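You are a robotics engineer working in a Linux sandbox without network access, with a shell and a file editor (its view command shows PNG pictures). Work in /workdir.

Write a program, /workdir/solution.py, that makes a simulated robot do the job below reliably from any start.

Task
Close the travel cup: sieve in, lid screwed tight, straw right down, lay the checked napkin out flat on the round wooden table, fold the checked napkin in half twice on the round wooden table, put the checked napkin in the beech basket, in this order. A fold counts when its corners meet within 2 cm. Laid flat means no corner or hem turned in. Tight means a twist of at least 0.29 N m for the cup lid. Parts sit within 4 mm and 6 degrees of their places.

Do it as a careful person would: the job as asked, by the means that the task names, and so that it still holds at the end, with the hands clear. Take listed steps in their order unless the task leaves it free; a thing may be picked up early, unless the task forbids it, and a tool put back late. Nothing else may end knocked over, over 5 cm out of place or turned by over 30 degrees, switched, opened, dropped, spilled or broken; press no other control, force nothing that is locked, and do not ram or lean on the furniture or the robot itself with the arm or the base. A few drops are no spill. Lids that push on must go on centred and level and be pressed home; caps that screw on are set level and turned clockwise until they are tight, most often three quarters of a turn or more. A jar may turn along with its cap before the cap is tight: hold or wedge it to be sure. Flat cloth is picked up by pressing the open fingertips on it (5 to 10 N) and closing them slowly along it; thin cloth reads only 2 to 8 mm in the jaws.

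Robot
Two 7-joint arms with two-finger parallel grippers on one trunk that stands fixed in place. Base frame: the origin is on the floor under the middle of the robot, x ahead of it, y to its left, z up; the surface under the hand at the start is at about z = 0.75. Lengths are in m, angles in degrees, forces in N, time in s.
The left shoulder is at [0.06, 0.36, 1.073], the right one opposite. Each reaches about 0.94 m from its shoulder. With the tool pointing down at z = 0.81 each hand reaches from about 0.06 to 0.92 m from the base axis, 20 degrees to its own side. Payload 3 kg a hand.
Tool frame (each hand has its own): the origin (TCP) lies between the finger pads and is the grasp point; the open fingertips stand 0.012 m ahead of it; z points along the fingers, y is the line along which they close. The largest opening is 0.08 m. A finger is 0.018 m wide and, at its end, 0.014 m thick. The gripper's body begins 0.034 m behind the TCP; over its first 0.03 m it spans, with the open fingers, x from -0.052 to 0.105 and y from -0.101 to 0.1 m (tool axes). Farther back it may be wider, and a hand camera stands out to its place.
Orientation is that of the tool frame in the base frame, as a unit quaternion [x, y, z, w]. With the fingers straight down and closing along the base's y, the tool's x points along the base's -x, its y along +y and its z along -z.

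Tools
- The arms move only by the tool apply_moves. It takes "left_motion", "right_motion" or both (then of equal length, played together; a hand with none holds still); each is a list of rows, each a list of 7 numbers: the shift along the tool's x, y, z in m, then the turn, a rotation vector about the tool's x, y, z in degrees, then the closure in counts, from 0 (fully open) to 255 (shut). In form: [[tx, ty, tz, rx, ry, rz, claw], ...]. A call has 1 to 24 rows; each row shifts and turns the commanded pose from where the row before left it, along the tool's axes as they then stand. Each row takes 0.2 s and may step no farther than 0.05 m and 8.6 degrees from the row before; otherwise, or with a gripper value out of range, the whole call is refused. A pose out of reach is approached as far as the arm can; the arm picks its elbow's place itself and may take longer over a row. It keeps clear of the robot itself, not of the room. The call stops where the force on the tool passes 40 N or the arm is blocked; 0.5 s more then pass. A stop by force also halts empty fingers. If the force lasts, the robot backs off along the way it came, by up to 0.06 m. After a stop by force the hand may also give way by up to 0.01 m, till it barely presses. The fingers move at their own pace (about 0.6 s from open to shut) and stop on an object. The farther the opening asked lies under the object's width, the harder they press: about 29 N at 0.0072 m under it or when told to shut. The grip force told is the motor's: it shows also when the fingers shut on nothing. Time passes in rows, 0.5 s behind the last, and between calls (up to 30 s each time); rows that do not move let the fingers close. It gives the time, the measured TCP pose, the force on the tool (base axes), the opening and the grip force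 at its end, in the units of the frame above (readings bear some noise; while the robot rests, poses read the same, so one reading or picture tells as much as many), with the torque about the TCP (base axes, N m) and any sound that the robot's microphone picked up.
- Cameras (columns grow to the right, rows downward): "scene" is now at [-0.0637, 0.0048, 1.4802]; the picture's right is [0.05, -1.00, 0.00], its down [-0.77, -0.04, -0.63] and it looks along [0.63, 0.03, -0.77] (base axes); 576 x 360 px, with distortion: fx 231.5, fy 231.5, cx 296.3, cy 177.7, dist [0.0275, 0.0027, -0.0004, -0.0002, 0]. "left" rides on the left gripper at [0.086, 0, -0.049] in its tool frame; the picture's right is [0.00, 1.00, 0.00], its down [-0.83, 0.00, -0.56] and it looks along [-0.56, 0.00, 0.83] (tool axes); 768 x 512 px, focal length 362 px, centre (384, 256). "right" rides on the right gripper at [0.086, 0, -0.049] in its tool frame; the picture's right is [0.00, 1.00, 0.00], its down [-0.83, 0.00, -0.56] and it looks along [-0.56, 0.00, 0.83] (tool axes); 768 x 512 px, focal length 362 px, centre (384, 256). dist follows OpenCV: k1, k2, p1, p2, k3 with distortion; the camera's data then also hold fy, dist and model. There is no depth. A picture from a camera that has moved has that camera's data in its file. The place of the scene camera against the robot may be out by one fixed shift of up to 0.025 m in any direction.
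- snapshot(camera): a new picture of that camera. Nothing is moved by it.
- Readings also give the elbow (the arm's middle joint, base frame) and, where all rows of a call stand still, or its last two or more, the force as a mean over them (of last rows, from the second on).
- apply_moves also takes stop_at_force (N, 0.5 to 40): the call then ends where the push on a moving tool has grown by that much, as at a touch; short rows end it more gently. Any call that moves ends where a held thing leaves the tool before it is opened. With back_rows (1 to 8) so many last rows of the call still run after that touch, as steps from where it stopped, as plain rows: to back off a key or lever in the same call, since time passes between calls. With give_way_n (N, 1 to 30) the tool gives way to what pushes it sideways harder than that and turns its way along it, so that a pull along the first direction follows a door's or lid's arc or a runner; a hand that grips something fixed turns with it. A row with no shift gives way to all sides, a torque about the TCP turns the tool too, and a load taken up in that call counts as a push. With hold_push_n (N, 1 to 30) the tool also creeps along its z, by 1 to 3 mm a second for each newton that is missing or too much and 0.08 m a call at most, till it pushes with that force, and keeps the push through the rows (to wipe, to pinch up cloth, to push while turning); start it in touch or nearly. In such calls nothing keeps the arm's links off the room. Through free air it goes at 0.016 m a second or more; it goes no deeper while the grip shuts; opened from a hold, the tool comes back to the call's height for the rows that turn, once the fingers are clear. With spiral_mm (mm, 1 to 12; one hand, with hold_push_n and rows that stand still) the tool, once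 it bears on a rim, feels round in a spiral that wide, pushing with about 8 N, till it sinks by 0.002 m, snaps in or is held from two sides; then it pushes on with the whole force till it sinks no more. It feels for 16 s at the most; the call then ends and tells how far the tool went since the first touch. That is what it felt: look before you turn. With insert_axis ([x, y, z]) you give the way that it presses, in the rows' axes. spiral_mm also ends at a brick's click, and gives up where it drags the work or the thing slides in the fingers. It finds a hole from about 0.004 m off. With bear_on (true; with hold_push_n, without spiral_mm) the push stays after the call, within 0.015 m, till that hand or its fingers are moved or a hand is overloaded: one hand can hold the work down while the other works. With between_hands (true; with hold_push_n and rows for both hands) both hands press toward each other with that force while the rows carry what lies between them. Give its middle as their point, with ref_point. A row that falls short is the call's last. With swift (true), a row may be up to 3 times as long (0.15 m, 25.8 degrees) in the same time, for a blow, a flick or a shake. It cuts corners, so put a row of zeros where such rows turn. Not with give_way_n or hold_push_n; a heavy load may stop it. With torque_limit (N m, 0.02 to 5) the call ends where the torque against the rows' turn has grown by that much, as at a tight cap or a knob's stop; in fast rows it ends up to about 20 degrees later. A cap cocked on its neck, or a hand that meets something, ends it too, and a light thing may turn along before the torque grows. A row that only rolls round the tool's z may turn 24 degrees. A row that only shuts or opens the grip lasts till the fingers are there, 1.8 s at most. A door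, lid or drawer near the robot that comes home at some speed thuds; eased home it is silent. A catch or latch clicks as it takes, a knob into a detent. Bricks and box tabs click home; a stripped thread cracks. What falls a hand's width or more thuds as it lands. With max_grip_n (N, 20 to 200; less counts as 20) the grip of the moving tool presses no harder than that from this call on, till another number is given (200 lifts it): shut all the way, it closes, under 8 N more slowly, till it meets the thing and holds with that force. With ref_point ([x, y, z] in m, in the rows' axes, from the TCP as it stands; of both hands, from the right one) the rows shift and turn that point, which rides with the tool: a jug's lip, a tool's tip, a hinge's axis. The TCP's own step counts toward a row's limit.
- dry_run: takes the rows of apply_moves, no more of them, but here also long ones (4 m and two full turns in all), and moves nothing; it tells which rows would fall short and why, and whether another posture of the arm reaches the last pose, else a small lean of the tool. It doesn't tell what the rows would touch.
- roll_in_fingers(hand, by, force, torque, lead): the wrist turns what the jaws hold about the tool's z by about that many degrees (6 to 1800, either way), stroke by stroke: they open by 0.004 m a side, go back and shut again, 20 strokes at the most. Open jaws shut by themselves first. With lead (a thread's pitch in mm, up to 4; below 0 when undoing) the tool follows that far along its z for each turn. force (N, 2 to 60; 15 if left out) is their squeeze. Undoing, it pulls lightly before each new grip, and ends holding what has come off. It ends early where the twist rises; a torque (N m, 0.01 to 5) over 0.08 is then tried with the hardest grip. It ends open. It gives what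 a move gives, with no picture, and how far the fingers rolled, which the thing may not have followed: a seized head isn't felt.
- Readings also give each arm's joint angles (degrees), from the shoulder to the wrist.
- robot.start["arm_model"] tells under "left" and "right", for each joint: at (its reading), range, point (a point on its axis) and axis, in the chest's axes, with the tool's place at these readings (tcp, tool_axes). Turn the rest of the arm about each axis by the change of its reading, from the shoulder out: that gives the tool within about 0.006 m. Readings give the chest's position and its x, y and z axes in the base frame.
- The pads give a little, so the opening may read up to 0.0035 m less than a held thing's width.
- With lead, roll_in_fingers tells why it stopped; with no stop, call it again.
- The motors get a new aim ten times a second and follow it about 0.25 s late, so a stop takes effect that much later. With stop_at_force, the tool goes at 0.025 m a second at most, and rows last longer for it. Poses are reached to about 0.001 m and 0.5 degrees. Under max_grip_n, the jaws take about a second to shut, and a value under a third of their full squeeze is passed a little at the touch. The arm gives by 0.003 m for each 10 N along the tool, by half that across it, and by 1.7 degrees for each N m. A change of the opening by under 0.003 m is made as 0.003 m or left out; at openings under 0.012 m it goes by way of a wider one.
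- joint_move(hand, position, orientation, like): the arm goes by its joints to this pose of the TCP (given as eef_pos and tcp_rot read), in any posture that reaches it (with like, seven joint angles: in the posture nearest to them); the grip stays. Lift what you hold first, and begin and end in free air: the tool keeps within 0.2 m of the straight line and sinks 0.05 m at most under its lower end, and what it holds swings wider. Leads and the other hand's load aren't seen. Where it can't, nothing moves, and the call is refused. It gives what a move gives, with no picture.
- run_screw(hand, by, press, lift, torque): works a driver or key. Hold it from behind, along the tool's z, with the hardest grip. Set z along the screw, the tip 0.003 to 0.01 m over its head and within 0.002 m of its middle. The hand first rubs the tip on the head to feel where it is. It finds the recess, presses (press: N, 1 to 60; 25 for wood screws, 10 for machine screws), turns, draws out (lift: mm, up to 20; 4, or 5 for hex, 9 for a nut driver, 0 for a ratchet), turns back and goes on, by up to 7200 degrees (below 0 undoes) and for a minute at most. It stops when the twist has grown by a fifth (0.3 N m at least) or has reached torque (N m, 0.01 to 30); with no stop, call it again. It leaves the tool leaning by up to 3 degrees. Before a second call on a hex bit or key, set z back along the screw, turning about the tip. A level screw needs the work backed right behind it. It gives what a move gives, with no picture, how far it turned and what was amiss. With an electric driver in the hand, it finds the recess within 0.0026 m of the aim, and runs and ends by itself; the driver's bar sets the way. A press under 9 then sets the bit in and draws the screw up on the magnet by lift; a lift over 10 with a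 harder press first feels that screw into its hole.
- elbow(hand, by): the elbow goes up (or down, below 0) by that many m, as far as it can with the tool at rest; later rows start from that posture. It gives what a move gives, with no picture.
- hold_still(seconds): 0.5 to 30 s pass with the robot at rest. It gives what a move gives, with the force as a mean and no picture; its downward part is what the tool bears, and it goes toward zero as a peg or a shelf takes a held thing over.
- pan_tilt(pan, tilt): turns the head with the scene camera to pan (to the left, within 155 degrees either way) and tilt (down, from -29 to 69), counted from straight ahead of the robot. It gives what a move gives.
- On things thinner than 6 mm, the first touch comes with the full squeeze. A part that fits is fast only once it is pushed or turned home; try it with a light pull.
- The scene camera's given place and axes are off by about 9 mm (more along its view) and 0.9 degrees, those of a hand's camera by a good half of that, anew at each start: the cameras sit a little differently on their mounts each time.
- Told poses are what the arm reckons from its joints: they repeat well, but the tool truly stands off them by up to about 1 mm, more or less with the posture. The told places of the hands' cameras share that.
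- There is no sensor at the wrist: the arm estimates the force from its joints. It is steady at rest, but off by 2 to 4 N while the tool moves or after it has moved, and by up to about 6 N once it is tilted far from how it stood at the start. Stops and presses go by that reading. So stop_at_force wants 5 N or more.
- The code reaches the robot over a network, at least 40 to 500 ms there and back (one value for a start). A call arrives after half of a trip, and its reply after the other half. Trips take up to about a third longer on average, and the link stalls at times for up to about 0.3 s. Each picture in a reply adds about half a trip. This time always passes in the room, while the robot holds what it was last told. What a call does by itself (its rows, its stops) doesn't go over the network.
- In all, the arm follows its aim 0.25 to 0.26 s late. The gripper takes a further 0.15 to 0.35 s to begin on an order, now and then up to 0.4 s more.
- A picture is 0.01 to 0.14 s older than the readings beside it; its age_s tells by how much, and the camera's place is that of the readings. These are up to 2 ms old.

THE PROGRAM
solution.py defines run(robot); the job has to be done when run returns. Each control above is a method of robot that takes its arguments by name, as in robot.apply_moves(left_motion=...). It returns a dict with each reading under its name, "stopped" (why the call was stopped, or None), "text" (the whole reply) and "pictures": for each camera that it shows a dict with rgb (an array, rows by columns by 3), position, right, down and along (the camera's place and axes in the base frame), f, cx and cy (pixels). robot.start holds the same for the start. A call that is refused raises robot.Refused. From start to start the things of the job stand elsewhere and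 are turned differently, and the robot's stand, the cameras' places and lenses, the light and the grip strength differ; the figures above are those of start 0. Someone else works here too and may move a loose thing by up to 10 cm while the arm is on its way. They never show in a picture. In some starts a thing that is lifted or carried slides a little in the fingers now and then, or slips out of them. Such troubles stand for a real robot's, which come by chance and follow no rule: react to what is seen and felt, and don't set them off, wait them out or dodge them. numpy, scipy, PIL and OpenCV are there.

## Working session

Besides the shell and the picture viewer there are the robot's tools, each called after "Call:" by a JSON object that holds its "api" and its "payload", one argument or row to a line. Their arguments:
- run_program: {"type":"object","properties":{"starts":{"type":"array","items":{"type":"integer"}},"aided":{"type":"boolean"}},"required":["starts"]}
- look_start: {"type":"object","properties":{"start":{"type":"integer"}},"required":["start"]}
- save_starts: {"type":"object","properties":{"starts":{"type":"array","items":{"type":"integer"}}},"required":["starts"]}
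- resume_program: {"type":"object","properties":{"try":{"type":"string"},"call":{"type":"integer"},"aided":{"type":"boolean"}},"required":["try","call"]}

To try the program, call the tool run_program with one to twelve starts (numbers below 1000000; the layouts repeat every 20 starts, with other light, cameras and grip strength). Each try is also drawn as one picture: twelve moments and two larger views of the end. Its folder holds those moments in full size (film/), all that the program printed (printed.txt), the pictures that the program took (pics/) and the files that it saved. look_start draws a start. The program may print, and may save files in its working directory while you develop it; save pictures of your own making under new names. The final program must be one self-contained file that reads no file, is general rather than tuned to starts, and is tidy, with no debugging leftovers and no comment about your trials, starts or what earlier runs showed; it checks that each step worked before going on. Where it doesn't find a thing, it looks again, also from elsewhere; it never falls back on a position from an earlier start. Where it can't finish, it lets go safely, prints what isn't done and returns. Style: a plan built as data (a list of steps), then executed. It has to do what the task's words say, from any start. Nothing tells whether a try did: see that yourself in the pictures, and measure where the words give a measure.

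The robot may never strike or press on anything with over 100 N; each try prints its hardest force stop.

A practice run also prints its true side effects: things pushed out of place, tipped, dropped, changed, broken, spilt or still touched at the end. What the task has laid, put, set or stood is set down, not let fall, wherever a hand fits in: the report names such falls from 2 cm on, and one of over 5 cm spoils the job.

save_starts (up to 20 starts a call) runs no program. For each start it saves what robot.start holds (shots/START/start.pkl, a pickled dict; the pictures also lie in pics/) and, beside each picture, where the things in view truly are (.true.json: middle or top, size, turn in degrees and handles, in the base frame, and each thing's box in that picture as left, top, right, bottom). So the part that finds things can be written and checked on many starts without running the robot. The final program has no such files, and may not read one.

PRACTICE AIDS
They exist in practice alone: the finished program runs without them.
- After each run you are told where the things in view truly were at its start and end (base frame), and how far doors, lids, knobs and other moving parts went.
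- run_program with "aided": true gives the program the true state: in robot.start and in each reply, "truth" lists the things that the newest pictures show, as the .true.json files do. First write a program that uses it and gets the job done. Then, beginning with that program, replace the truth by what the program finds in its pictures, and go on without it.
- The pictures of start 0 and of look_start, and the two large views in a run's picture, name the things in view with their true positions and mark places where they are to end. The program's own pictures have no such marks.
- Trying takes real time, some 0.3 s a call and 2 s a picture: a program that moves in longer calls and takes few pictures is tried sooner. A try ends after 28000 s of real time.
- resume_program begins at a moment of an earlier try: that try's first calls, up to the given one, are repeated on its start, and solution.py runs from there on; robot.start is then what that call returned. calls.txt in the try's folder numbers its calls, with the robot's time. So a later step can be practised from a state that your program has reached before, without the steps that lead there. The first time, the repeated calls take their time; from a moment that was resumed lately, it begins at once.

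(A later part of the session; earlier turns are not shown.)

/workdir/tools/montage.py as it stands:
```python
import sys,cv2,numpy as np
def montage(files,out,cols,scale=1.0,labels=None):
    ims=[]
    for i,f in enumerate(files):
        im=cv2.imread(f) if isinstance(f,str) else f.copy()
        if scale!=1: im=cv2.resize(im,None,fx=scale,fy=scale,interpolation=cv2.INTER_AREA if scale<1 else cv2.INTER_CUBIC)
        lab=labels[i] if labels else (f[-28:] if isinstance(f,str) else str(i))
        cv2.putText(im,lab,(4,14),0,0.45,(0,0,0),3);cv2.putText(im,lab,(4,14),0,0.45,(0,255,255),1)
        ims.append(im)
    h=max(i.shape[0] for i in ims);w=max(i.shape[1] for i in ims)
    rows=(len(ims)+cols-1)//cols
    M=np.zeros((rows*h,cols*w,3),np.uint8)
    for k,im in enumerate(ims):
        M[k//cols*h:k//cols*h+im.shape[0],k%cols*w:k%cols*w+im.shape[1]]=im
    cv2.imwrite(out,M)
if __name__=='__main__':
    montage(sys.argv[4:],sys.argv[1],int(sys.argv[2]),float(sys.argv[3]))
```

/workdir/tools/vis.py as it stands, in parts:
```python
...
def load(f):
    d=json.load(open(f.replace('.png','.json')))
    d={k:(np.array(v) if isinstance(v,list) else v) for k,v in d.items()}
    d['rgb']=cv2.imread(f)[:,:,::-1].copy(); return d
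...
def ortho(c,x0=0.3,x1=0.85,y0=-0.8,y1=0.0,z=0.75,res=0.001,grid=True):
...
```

View /workdir/tmp/a.png

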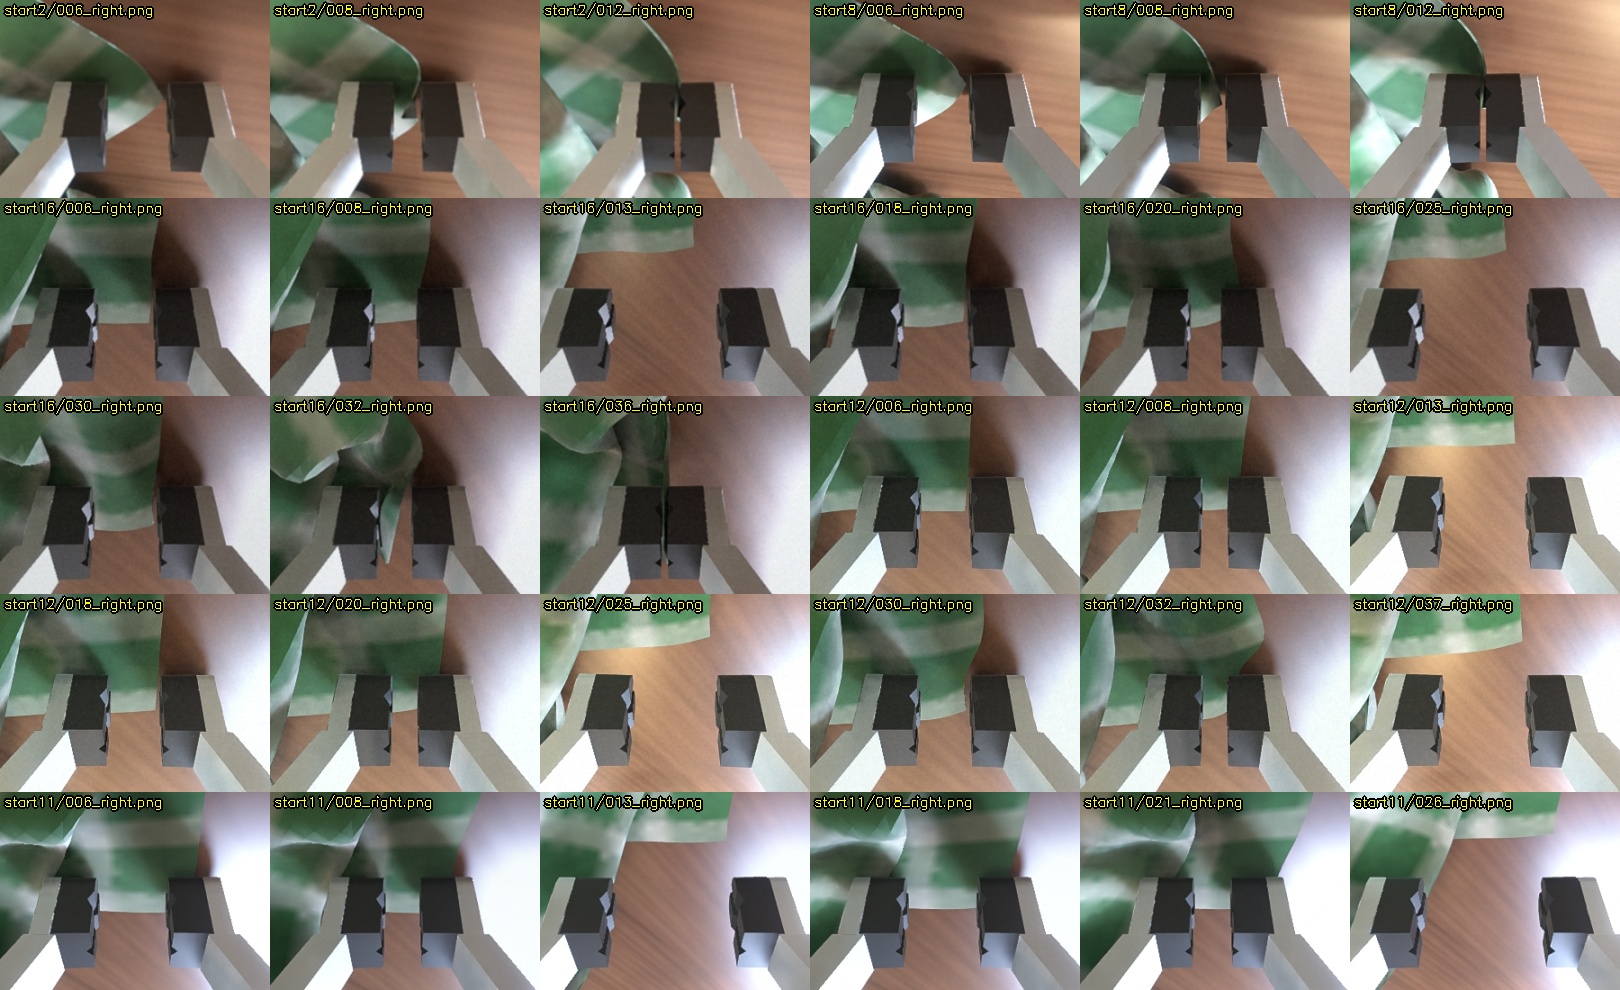

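```bash
cd /workdir; python3 -c "
import sys; sys.path.insert(0,'tools')
from vis import *
ims=[];L=[]
for s,dx,dy in [(14,0,0),(4,0,.05),(13,.05,.05),(16,0,0)]:
    fs=sorted(glob.glob(f'runs/006_start{s}/pics/*.png'))[3:]
    k=[i for i,f in enumerate(fs) if 'scene' in f][-1]
    j=k-1
    while load(fs[j])['position'][2]<1.0: j-=1
    ims+=[ortho(load(f),0.33+dx,0.75+dx,-0.58+dy,-0.16+dy,res=0.0011) for f in (fs[j],fs[-1])]; ims+=[cv2.imread(f)[130:512,134:634] for f in fs[k+1:k+3]]
    L+=[str(s)]*4
montage([cv2.resize(i,(400,382)) for i in ims],'tmp/a.png',4,1,L)
"; for s in 14 4 13 16; do grep NAP runs/006_start$s/log.txt | tail -5 | cut -c1-150; echo; done
```

```text
NAP [[708, -206, 751], [712, -534, 751], [391, -538, 752], [373, -230, 757]] 0.97 0.766
NAP scene [[0.586, -0.217, 0.751], [0.561, -0.541, 0.759], [0.283, -0.507, 0.829], [0.273, -0.217, 0.823]] 0.91 0.844 real 1.9
NAP left [[0.59, -0.217, 0.751], [0.56, -0.541, 0.758], [0.531, -0.505, 0.772], [0.539, -0.218, 0.78]] 0.5 0.788 real 2.4
NAP right [[0.59, -0.217, 0.751], [0.56, -0.541, 0.758], [0.53, -0.505, 0.772], [0.539, -0.218, 0.78]] 0.5 0.788 real 2.9
NAP [[604, -228, 751], [563, -541, 752], [575, -505, 760], [522, -217, 761]] 0.49 0.778

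NAP [[727, -192, 751], [720, -518, 751], [394, -531, 751], [392, -200, 754]] 0.97 0.756
NAP scene [[0.587, -0.142, 0.751], [0.579, -0.468, 0.751], [0.299, -0.474, 0.839], [0.289, -0.16, 0.843]] 0.88 0.852 real 2.3
NAP left [[0.587, -0.142, 0.751], [0.579, -0.468, 0.751], [0.535, -0.475, 0.775], [0.537, -0.158, 0.785]] 0.5 0.788 real 2.5
NAP right [[0.587, -0.142, 0.751], [0.579, -0.468, 0.751], [0.535, -0.475, 0.775], [0.536, -0.158, 0.785]] 0.5 0.788 real 2.9
NAP [[587, -192, 751], [579, -518, 751], [516, -527, 757], [510, -201, 770]] 0.51 0.77

NAP [[726, -207, 751], [699, -531, 751], [401, -525, 751], [395, -215, 757]] 0.91 0.774
NAP scene [[0.589, -0.152, 0.751], [0.57, -0.48, 0.751], [0.281, -0.477, 0.787], [0.28, -0.156, 0.796]] 0.9 0.802 real 1.3
NAP left [[0.589, -0.152, 0.751], [0.57, -0.481, 0.751], [0.585, -0.477, 0.772], [0.585, -0.158, 0.779]] 0.45 0.787 real 1.5
NAP right [[0.589, -0.152, 0.751], [0.57, -0.481, 0.751], [0.585, -0.477, 0.772], [0.585, -0.158, 0.778]] 0.45 0.787 real 1.3
NAP [[533, -206, 751], [520, -531, 751], [571, -526, 759], [559, -209, 757]] 0.54 0.767

NAP [[718, -199, 751], [711, -527, 751], [391, -532, 751], [384, -206, 758]] 0.97 0.76
NAP scene [[0.542, -0.199, 0.751], [0.532, -0.529, 0.751], [0.25, -0.526, 0.801], [0.23, -0.209, 0.787]] 0.91 0.816 real 1.3
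NAP left [[0.541, -0.199, 0.751], [0.532, -0.529, 0.751], [0.372, -0.524, 0.876], [0.353, -0.21, 0.865]] 0.58 0.891 real 1.8
NAP right [[0.541, -0.199, 0.751], [0.532, -0.529, 0.751], [0.372, -0.524, 0.876], [0.353, -0.21, 0.865]] 0.58 0.891 real 1.4
NAP [[540, -199, 751], [534, -529, 751], [357, -534, 754], [379, -224, 752]] 0.63 0.771
```

View /workdir/tmp/a.png

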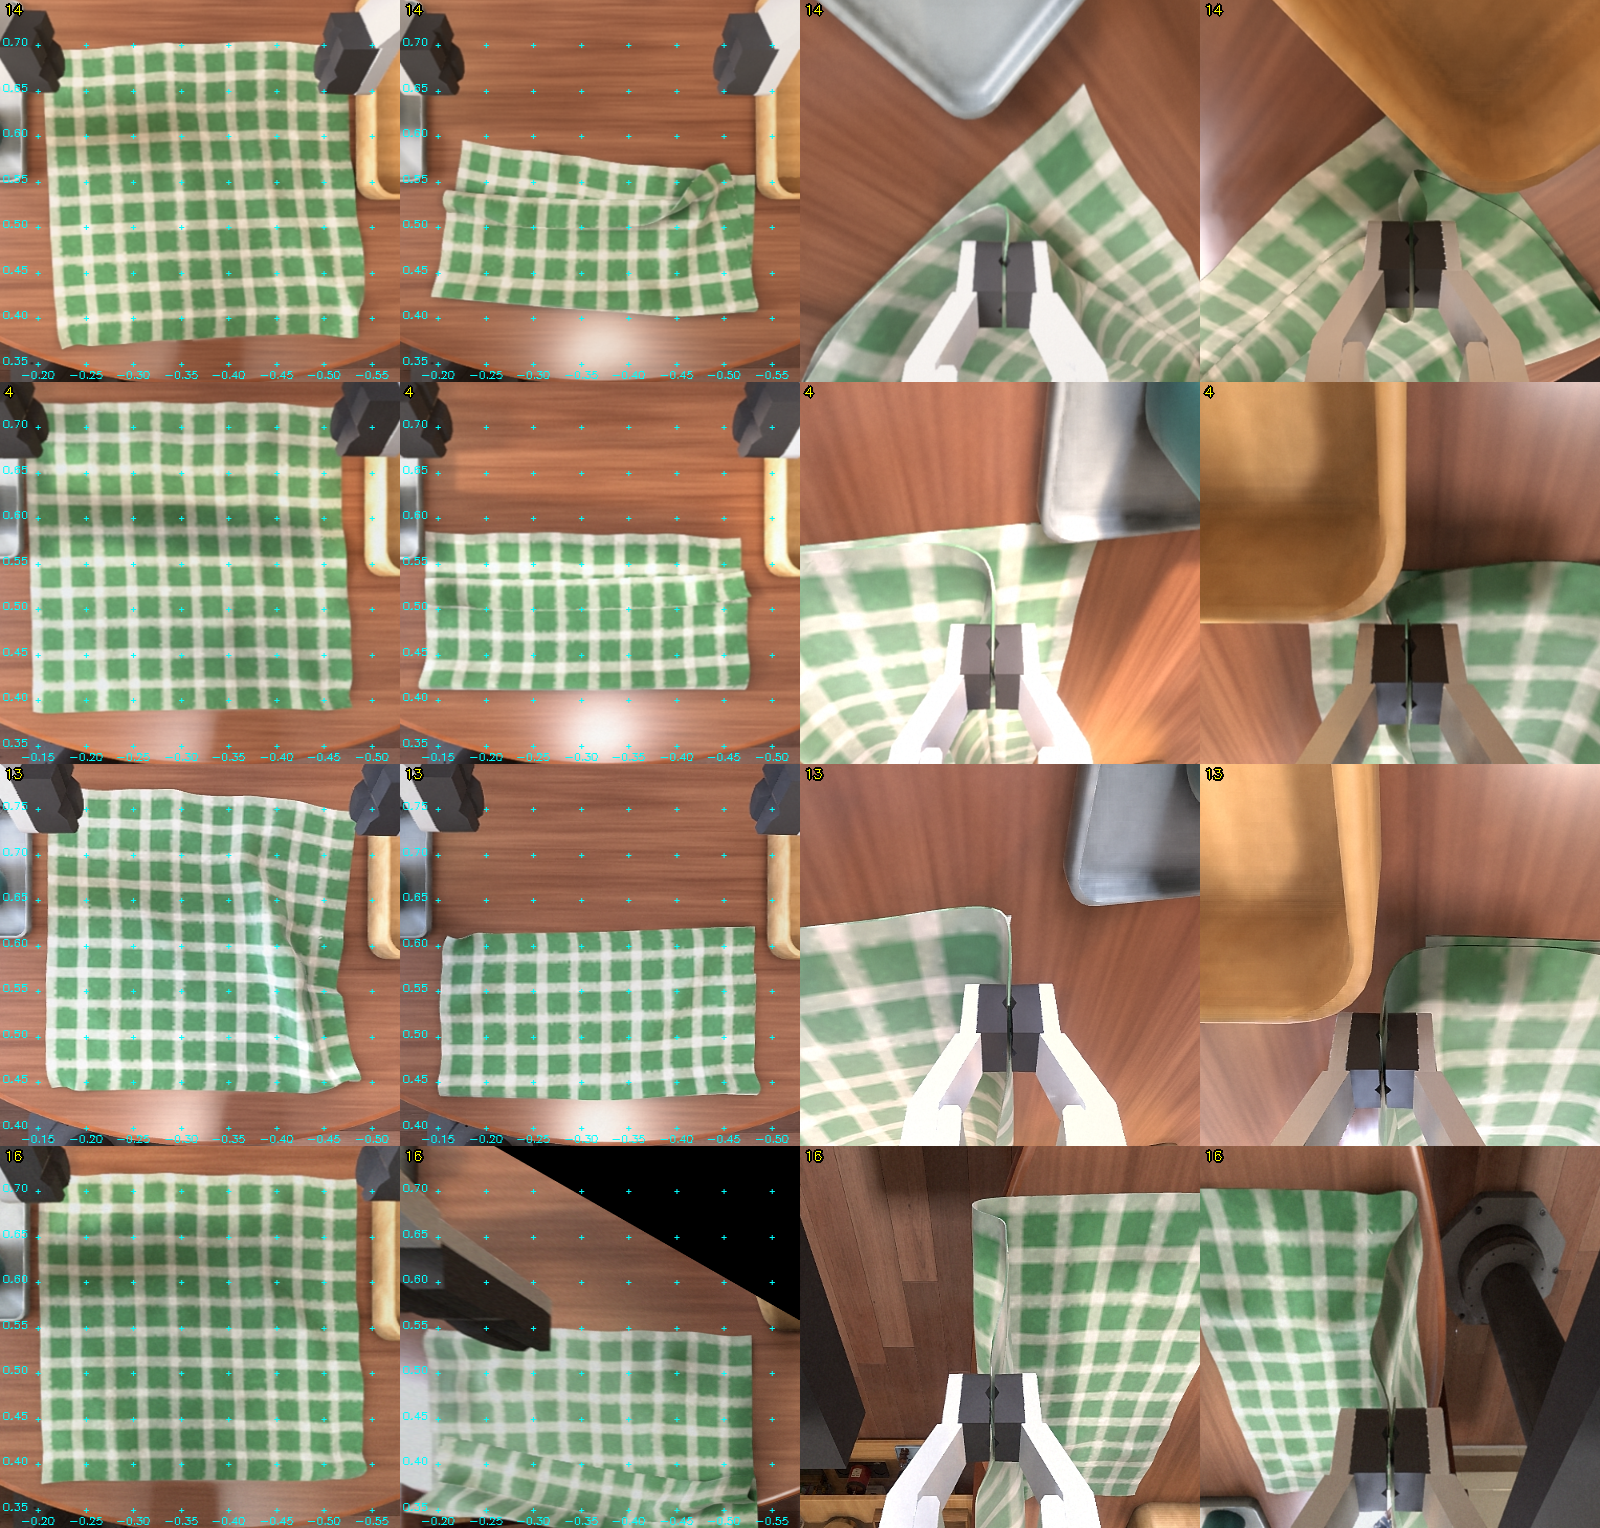

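```bash
cd /workdir && ls && ls runs | tail -30 && cat tools/base0.py
```

```text
pics
runs
shots
solution.py
start0
tmp
tools
002_start0
003_start0
004_start0
004_start2
004_start3
005_start0
005_start11
005_start14
005_start16
005_start2
005_start3
005_start4
005_start6
005_start8
005_start9
006_start0
006_start11
006_start12
006_start13
006_start14
006_start16
006_start2
006_start3
006_start4
006_start6
006_start8
006_start9
import time
import numpy as np, cv2
from scipy.spatial.transform import Rotation as Rot, Slerp
import builtins
def print(*a):
    with open('log.txt','a') as f: builtins.print(*a,file=f)
np.set_printoptions(precision=4,suppress=True,linewidth=150)
DOWN=np.diag([-1.,1.,-1.])
def rz(a): return Rot.from_euler('z',a,degrees=True).as_matrix()
def ry(a): return Rot.from_euler('y',a,degrees=True).as_matrix()
def rx(a): return Rot.from_euler('x',a,degrees=True).as_matrix()
def down(yaw=0): return rz(yaw)@DOWN
class Bot:
    def __init__(s,robot):
        s.r=robot; s.last=robot.start
        s.claw={h:int(round(255*(1-min(0.08,robot.start[h+'_width'])/0.08))) if robot.start[h+'_grasp_force']<3 else 255 for h in('left','right')}
    def pose(s,h): return np.array(s.last[h+'_eef_pos']),Rot.from_quat(s.last[h+'_tcp_rot']).as_matrix()
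    def rows(s,h,way,step=0.04,turn=8):
        p,R=s.pose(h); out=[]
        for w in way:
            q,Q=w[0],w[1]; q=p if q is None else np.array(q,float); Q=R if Q is None else Q
            c=w[2] if len(w)>2 and w[2] is not None else s.claw[h]
            rv=Rot.from_matrix(R.T@Q).as_rotvec(degrees=True)
            n=max(1,int(np.ceil(np.linalg.norm(q-p)/step)),int(np.ceil(np.linalg.norm(rv)/turn)),w[3] if len(w)>3 else 1)
            d=(q-p)/n; c0=s.claw[h]
            for i in range(n):
                out.append([*map(float,R.T@d),*map(float,rv/n),int(round(c0+(c-c0)*(i+1)/n))])
                R=R@Rot.from_rotvec(rv/n,degrees=True).as_matrix()
            p=q; s.claw[h]=c
        return out
    def go(s,h,way,step=0.04,turn=8,**kw):
        rows=s.rows(h,way,step,turn)
        for i in range(0,len(rows),24):
            t=time.time()
            s.last=s.r.apply_moves(**{h+'_motion':rows[i:i+24]},**kw)
            s.show(h,t)
            if s.last['stopped']: break
        return s.last
    def both(s,wl,wr,step=0.04,turn=8,**kw):
        a=s.rows('left',wl,step,turn); b=s.rows('right',wr,step,turn)
        n=max(len(a),len(b))
        a+=[[0]*6+[s.claw['left']]]*(n-len(a)); b+=[[0]*6+[s.claw['right']]]*(n-len(b))
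        for i in range(0,n,24):
            t=time.time()
            s.last=s.r.apply_moves(left_motion=a[i:i+24],right_motion=b[i:i+24],**kw)
            s.show('left',t); s.show('right',t)
            if s.last['stopped']: break
    def show(s,h,t):
        L=s.last
        print(f"t={L['time']:.1f} real={time.time()-t:.1f} {h} p={L[h+'_eef_pos']} F={L[h+'_force']} w={L[h+'_width']} g={L[h+'_grasp_force']} q={L[h+'_joint angles']} {(L['stopped'] or '')[:75]}")
    def snap(s,c):
        t=time.time(); r=s.r.snapshot(camera=c); print('snap',c,round(time.time()-t,1)); return r['pictures'][c]
def look(target,dist,az,el):
    """tool pose whose camera looks at target; az = heading of the view, el = depression"""
    R=rz(az)@ry(-(90-el)+34.2)@DOWN
    al=R@np.array([-0.5623,0,0.827])
    return np.array(target)-dist*al-R@np.array([0.086,0,-0.049]),R
def nap(b,cam='scene'):
    t=time.time(); r=b.r.snapshot(camera=cam)
    for x in r.get('truth',[]):
        if x['name']=='checked napkin':
            print('NAP',cam,x['own_corners'],x['lies_open'],x['top_z'],'real',round(time.time()-t,1)); return np.array(x['own_corners'])
def claw(w): return int(round(255*(1-w/0.08)))
def pinch(b,h,xy,R,w=0.04,push=6,z=0.75):
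    b.go(h,[([xy[0],xy[1],z+0.05],R,claw(w))])
    b.go(h,[([xy[0],xy[1],z+0.022],R)])
    b.go(h,[([xy[0],xy[1],z+0.005],R)],step=0.004,stop_at_force=5)
    b.go(h,[(None,None,None,3),(None,None,255,8),(None,None,255,2)],hold_push_n=push)
def hand(az,tilt,front=False):
    R=rz(az)@ry(-tilt)@DOWN
    return R@rz(180) if front else R
def sync(b,pairs,step=0.04,turn=8,**kw):
    pl,pr=b.pose('left'),b.pose('right'); wl=[];wr=[]
    for pair in pairs:
        n=pair[2] if len(pair)>2 else 1; new=[]
        for (p,R),w in zip((pl,pr),pair[:2]):
            q=p if w[0] is None else np.array(w[0],float); Q=R if w[1] is None else w[1]
            n=max(n,int(np.ceil(np.linalg.norm(q-p)/step)),int(np.ceil(np.degrees(Rot.from_matrix(R.T@Q).magnitude())/turn)))
            new.append((q,Q,w[2] if len(w)>2 else None))
        wl.append((*new[0],n)); wr.append((*new[1],n)); pl,pr=new[0][:2],new[1][:2]
    b.both(wl,wr,1,90,**kw)
def u(a): return np.array([np.cos(np.radians(a)),np.sin(np.radians(a)),0])
def pinch(b,h,xy,R,w=0.04,push=6,z=0.75,above=0.04):
    t=np.arccos(-R[2,2]); tip=np.array([xy[0],xy[1],z+0.007*np.sin(t)])-0.012*R[:,2]
    b.go(h,[(tip+[0,0,above],R,claw(w)),(tip+[0,0,0.008],R)])
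    b.go(h,[(tip-[0,0,0.008],R)],step=0.004,stop_at_force=5)
    b.go(h,[(None,None,None,2),(None,None,255,5)],hold_push_n=push)
IDS={0.5548: 0, 0.4359: 1, 0.5278: 2, 0.5493: 3, 0.6294: 4, 0.6533: 5, 0.5137: 6, 0.5022: 7, 0.591: 8, 0.509: 9, 0.5123: 10, 0.4705: 11, 0.6115: 12, 0.5555: 13, 0.5399: 14, 0.5135: 15, 0.5473: 16, 0.5563: 17, 0.5921: 18, 0.606: 19}

def project(c,P):
    D=np.asarray(P,float)-c['position']; z=D@c['along']; x=D@c['right']/z; y=D@c['down']/z
    return np.stack([c['cx']+c['f']*x,c['cy']+c['f']*y],-1)
def truth(r,name):
    for x in r.get('truth',[]):
        if x['name']==name: return x
def survey(b,h='right'):
    r=b.r.snapshot(camera=h); x=truth(r,'checked napkin'); c=r['pictures'][h]
    print('NAP',x['own_corners'],x['lies_open'],x['top_z'])
    rgb=cv2.GaussianBlur(c['rgb'].astype(np.float32),(0,0),1)+1
    green=(rgb[...,1]>1.1*rgb[...,0])&(rgb[...,1]>rgb[...,2])
    m=(rgb[...,0]<1.2*rgb[...,1])&(cv2.dilate(green.astype(np.uint8),np.ones((21,21)))>0)
    out=[]
    for p in x['own_corners']:
        g=np.array([[i,j,0] for i in range(-28,29) for j in range(-28,29) if 12**2<i*i+j*j<28**2])*0.001
        uv=np.clip(project(c,p+g).astype(int),0,[767,511]); k=m[uv[:,1],uv[:,0]]
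        d=g[k].mean(0) if k.any() else np.ones(3); out.append(np.degrees(np.arctan2(d[1],d[0])))
    print('dirs',np.round(out))
    return np.array(x['own_corners']),out
def wrap(a,mid=0,per=360): return (a-mid+per/2)%per-per/2+mid
def pinch(b,h,xy,R,w=0.04,push=7,z=0.75,above=0.07,n=5):
    t=np.arccos(-R[2,2]); tip=np.array([xy[0],xy[1],z+0.009*np.sin(t)])-0.012*R[:,2]
    b.go(h,[(tip+[0,0,above],R,claw(w)),(tip+[0,0,0.008],R)])
    b.go(h,[(tip-[0,0,0.008],R)],step=0.004,stop_at_force=5)
    b.go(h,[(None,None,None,2),(None,None,255,n)],hold_push_n=push)
    b.claw[h]=255
    return b.last[h+'_width']
from scipy import ndimage as ndi
def cloth(c,O,res=0.001):
    x0,y0=O[0]+0.3,O[1]-0.7
    X,Y=np.meshgrid(x0+res*np.arange(550),y0+res*np.arange(650),indexing='ij')
    P=np.stack([X,Y,np.full_like(X,0.751)],-1); uv=project(c,P).astype(np.float32)-0.5
    uv[((P-c['position'])@c['along'])<0.01]=-9
    im=cv2.remap(cv2.GaussianBlur(c['rgb'].astype(np.float32),(0,0),0.8),uv[...,0],uv[...,1],cv2.INTER_LINEAR)+2
    R,G,B=im.transpose(2,0,1); t=(2*G-R-B)/(R+G+B)
    green=cv2.morphologyEx(((G>1.15*R)&(G>1.2*B)).astype(np.uint8),cv2.MORPH_OPEN,np.ones((3,3)))
    dist=cv2.distanceTransform(1-green,cv2.DIST_L2,5)
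    ring=(dist>18)&(dist<40)&(R>5)
    m=(t>np.median(t[ring])+0.06)&(dist<16)
    lab,n=ndi.label(ndi.binary_fill_holes(m)); k=1+np.argmax(ndi.sum(green,lab,range(1,n+1)))
    ct=max(cv2.findContours((lab==k).astype(np.uint8),cv2.RETR_EXTERNAL,cv2.CHAIN_APPROX_NONE)[0],key=len)[:,0,::-1]*res+[x0,y0]
    s=np.r_[0,np.cumsum(np.linalg.norm(np.diff(ndi.gaussian_filter1d(ct,1.5,axis=0,mode='wrap'),axis=0),axis=1))]; ss=np.arange(0,s[-1],0.001)
    return np.stack([np.interp(ss,s,ct[:,i]) for i in (0,1)],1)
def corners(ct):
    a=np.roll(ct,15,0)-ct; b=np.roll(ct,-15,0)-ct
    sg=np.sign(np.sum(ct[:,0]*np.roll(ct[:,1],-1)-ct[:,1]*np.roll(ct[:,0],-1)))
    ang=np.degrees(np.arctan2(sg*(b[:,0]*a[:,1]-b[:,1]*a[:,0]),(a*b).sum(1)))%360
    out=[]
    for i in np.nonzero((ang==ndi.minimum_filter1d(ang,31,mode='wrap'))&(ang<145))[0]:
        L=[]
        for sgn in(-1,1):
            p=ct[(i+sgn*np.arange(4,30))%len(ct)]; m=p.mean(0); U,S,Vt=np.linalg.svd(p-m,full_matrices=False)
            L.append((m,Vt[0]*np.sign(Vt[0]@(m-ct[i])),S[1]/np.sqrt(len(p))))
        k=np.linalg.lstsq(np.stack([L[0][1],-L[1][1]],1),L[1][0]-L[0][0],rcond=None)[0]; tip=L[0][0]+k[0]*L[0][1]
        d=L[0][1]+L[1][1]
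        out.append(dict(tip=tip,az=np.degrees(np.arctan2(d[1],d[0])),angle=np.degrees(np.arccos(L[0][1]@L[1][1])),gap=np.linalg.norm(ct-tip,axis=1).min(),res=max(L[0][2],L[1][2])))
    return out
def survey(b,O,h='right'):
    r=b.r.snapshot(camera=h); x=truth(r,'checked napkin'); c=r['pictures'][h]
    T=np.array(x['own_corners']); print('NAP',np.round((T-O)*1000).astype(int).tolist(),x['lies_open'],x['top_z'])
    cs=corners(cloth(c,O)); out=[min(cs,key=lambda k:np.linalg.norm(k['tip']-p[:2])) for p in T]
    print('seen',[(np.round((k['tip']-p[:2])*1000).astype(int).tolist(),round(k['az']),round(k['angle']),round(k['gap']*1000,1)) for k,p in zip(out,T)])
    return T,[k['az'] for k in out],x['lies_open']
```

```bash
cd /workdir && wc -l solution.py tools/* && diff <(cat tools/base0.py) solution.py | head -220; cat tools/vis.py tools/montage.py tools/short.sh
```

```text
  230 solution.py
  152 tools/base0.py
   17 tools/montage.py
    2 tools/short.sh
   28 tools/vis.py
  429 total
152a153,230
> # variant: (closing: 0 along diagonal / 1 across held hem, l, opening, mode, release)
> V={0:(0,0.023,0.03,'push',0),2:(0,0.023,0.03,'pos',1),3:(0,0.026,0.03,'pos',2),6:(0,0.026,0.03,'one',1),8:(0,0.02,0.026,'pos',0),14:(0,0.026,0.04,'one',2),
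>    16:(1,0.02,0.03,'pos',0),4:(1,0.02,0.03,'push',1),11:(1,0.026,0.034,'pos',2),9:(1,0.026,0.034,'one',1),12:(1,0.016,0.024,'pos',2),13:(1,0.02,0.03,'one',0)}
> def run(robot):
>     b=Bot(robot)
>     s=IDS[robot.start['left_eef_pos'][0]]; kind,l,w,mode,rel=V[s]
>     O=np.array(truth(robot.start,'round wooden table')['top'])-[0.833,-0.381,0.75]
>     say=lambda *a: builtins.print(*a,end='; ')
>     def at(*p): return O+np.array(p)
>     def up(h,dz): return b.pose(h)[0]+[0,0,dz]
>     def grab(h,c,a,sg,watch=False):
>         az=a+sg*45*kind     # closing direction, pointing into the cloth
>         R=hand(az-sg*90,0) if h=='right' and sg<0 or h=='left' else hand(az+90,0)
>         if h=='left': R=hand(az-90,0)
>         for k in range(3):
>             p=c+(l+0.003*k-w/2)*u(az)-sg*kind*0.011*u(az+90); p[2]=0.762
>             b.go(h,[(p+[0,0,0.06],R,claw(w)),(p+[0,0,0.007],R)])
>             b.go(h,[(p-[0,0,0.008],R)],step=0.004,stop_at_force=5)
>             if mode=='push': b.go(h,[(None,None,None,2),(None,None,255,5)],hold_push_n=7)
>             elif mode=='one': b.go(h,[(None,None,None,2),(None,None,255,1),(None,None,255,2)],hold_push_n=7)
>             elif watch:
>                 q=up(h,-0.002)
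>                 for cw in (w*0.6,w*0.3): b.go(h,[(q,None,None,1),(q,None,claw(cw),1)]); b.snap(h)
>                 b.go(h,[(q,None,None,1),(q,None,255,1)])
>             else: b.go(h,[(up(h,-0.002),None,None,2),(None,None,255,3),(None,None,255,2)])
>             b.claw[h]=255
>             b.go(h,[(up(h,0.015),None)])
>             wd=b.last[h+'_width']; say(h[0],wd,b.last[h+'_grasp_force'])
>             if wd>0.0005: return
>             b.go(h,[(up(h,0.02),None,claw(w))])
>             t=truth(robot.snapshot(camera=h),'checked napkin')
>             if t: T=np.array(t['own_corners']); c=T[np.argmin(np.linalg.norm(T-c,axis=1))]
>         raise StopIteration
>     def release(dirs):
>         # dirs: inward direction of each hand's corner
>         hs=list(dirs); P={h:b.pose(h)[0] for h in hs}
>         steps=[[(0,0.769,0.0),(0,0.769,0.03),(0,0.769,0.03),(0,0.80,0.03)],
>                [(0,0.782,0.0),(0,0.782,0.03),(0,0.782,0.03),(0,0.81,0.03)],
>                [(0,0.769,0.0),(0,0.769,0.03),(0,0.769,0.03),(-0.035,0.766,0.03),(-0.035,0.80,0.03)]][rel]
>         for h in hs:
>             b.go(h,[(np.r_[(P[h]+d*u(dirs[h]))[:2],z],None,claw(o)) for d,z,o in steps],step=0.012)
>     try:
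>         sync(b,[((at(0.42,0.05,1.0),hand(-45,0)),(at(0.46,-0.35,0.95),hand(0,0)))])
>         grab('right',at(0.457,-0.339,0.75),-75,1,True)
>         b.snap('right')
>         b.go('right',[(at(0.45,-0.33,0.80),None),(at(0.44,-0.25,0.80),rz(20)@b.pose('right')[1]),(at(0.44,-0.22,0.785),None)],step=0.02)
>         release({'right':-55+45*kind})
>         view=look(at(0.52,-0.37,0.75),0.33,0,85); view=(view[0]+[0.03,0,0.02],view[1])
>         b.go('right',[(at(0.44,-0.3,0.98),None,0),view])
>         c,a,_=survey(b,O)
>         b.go('right',[(at(0.48,-0.55,0.92),hand(30,0))])
>         b.go('left',[(at(0.42,-0.2,0.98),None)])
>         grab('left',c[3],a[3],1); grab('right',c[2],a[2],-1)
>         def L(t,az=-45,dy=0): return rz(az)@ry(-t)@rz(-az)@hand(-135+45*kind+dy,0)
>         def Rr(dy=0): return hand(135-45*kind-dy,0)
>         g=0.165-(0.011 if kind else 0.7*l)-0.003
>         def pair(x,z,t,dy=0,dg=0): return ((at(x,-0.365+g+dg,z),L(t,dy=dy)),(at(x,-0.365-g-dg,z),Rr(dy)))
>         sync(b,[pair(0.44,0.85,0,dg=-0.015),pair(0.46,1.15,0)],step=0.03)
>         say('held',b.last['left_width'],b.last['right_width'])
>         sync(b,[pair(0.73,1.11,45)],step=0.03)
>         sync(b,[pair(0.71,1.05,45),pair(0.46,0.81,0),pair(0.41,0.785,0)],step=0.025)
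>         release({'left':-45+45*kind,'right':45-45*kind})
>         def clear(): sync(b,[((up('left',0.1),None,0),(up('right',0.1),None,0)),((at(0.35,0.05,1.0),None),view)])
>         clear()
>         c,a,op=survey(b,O); say('open',op)
>         if op<0.9: return
>         b.go('right',[(at(0.42,-0.55,0.92),hand(60,0))])
>         b.go('left',[(at(0.42,-0.2,0.98),None)])
>         grab('left',c[3],-45,1); grab('right',c[2],45,-1)
>         sync(b,[pair(0.38,0.85,0),pair(0.385,0.915,0)],step=0.025)
>         sync(b,[pair(0.23,0.80,0)],step=0.025)
>         nap(b,'scene')
>         sync(b,[pair(0.39,0.90,0),pair(0.47,0.87,0),pair(0.53,0.80,5),pair(0.535,0.785,10)],step=0.025)
>         nap(b,'left'); nap(b,'right')
>         release({'left':135+45*kind,'right':-135-45*kind})
>         clear()
>         c,a,op=survey(b,O); say('fold',np.round(c[3]-c[0],3),np.round(c[2]-c[1],3))
>     except StopIteration: pass
import json,cv2,numpy as np,glob,os,sys
sys.path.insert(0,os.path.dirname(__file__))
from montage import montage
np.set_printoptions(precision=4,suppress=True,linewidth=160)
def load(f):
    d=json.load(open(f.replace('.png','.json')))
    d={k:(np.array(v) if isinstance(v,list) else v) for k,v in d.items()}
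    d['rgb']=cv2.imread(f)[:,:,::-1].copy(); return d
def project(c,P):
    D=np.asarray(P,float)-c['position']; z=D@c['along']; x=D@c['right']/z; y=D@c['down']/z
    if 'dist' in c:
        k1,k2,p1,p2,k3=c['dist']; r=x*x+y*y; g=1+k1*r+k2*r*r+k3*r**3
        x,y=x*g+2*p1*x*y+p2*(r+2*x*x),y*g+p1*(r+2*y*y)+2*p2*x*y
    return np.stack([c['cx']+c['f']*x,c['cy']+c.get('fy',c['f'])*y],-1)
def ortho(c,x0=0.3,x1=0.85,y0=-0.8,y1=0.0,z=0.75,res=0.001,grid=True):
    X,Y=np.meshgrid(np.arange(x1,x0,-res),np.arange(y1,y0,-res),indexing='ij')
    P=np.stack([X,Y,np.full_like(X,z)],-1)
    uv=project(c,P).astype(np.float32)-0.5
    uv[((P-c['position'])@c['along'])<0.01]=-9
    im=cv2.remap(c['rgb'][:,:,::-1].copy(),uv[...,0],uv[...,1],cv2.INTER_LINEAR)
    if grid:
        for x in np.arange(np.ceil(x0/0.05)*0.05,x1,0.05):
            r=int(round((x1-x)/res)); cv2.putText(im,f'{x:.2f}',(2,r),0,0.35,(255,255,0),1)
            for y in np.arange(np.ceil(y0/0.05)*0.05,y1,0.05):
                cc=int(round((y1-y)/res)); cv2.drawMarker(im,(cc,r),(255,255,0),cv2.MARKER_CROSS,5)
                cv2.putText(im,f'{y:.2f}',(cc-16,im.shape[0]-4),0,0.33,(255,255,0),1)
    return im
def lastrun(k=1): return sorted(glob.glob('/workdir/runs/*'))[-k]
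import sys,cv2,numpy as np
def montage(files,out,cols,scale=1.0,labels=None):
    ims=[]
    for i,f in enumerate(files):
        im=cv2.imread(f) if isinstance(f,str) else f.copy()
        if scale!=1: im=cv2.resize(im,None,fx=scale,fy=scale,interpolation=cv2.INTER_AREA if scale<1 else cv2.INTER_CUBIC)
        lab=labels[i] if labels else (f[-28:] if isinstance(f,str) else str(i))
        cv2.putText(im,lab,(4,14),0,0.45,(0,0,0),3);cv2.putText(im,lab,(4,14),0,0.45,(0,255,255),1)
        ims.append(im)
    h=max(i.shape[0] for i in ims);w=max(i.shape[1] for i in ims)
    rows=(len(ims)+cols-1)//cols
    M=np.zeros((rows*h,cols*w,3),np.uint8)
    for k,im in enumerate(ims):
        M[k//cols*h:k//cols*h+im.shape[0],k%cols*w:k%cols*w+im.shape[1]]=im
    cv2.imwrite(out,M)
if __name__=='__main__':
    montage(sys.argv[4:],sys.argv[1],int(sys.argv[2]),float(sys.argv[3]))
#!/bin/bash
sed 's/real=[0-9.]* //; s/ q=\[[^]]*\]//; s/stopped in row/row/; s/ (\(left\|right\) hand)//; s/the force on the tool //; s/ by as m.*//' "$@"
```

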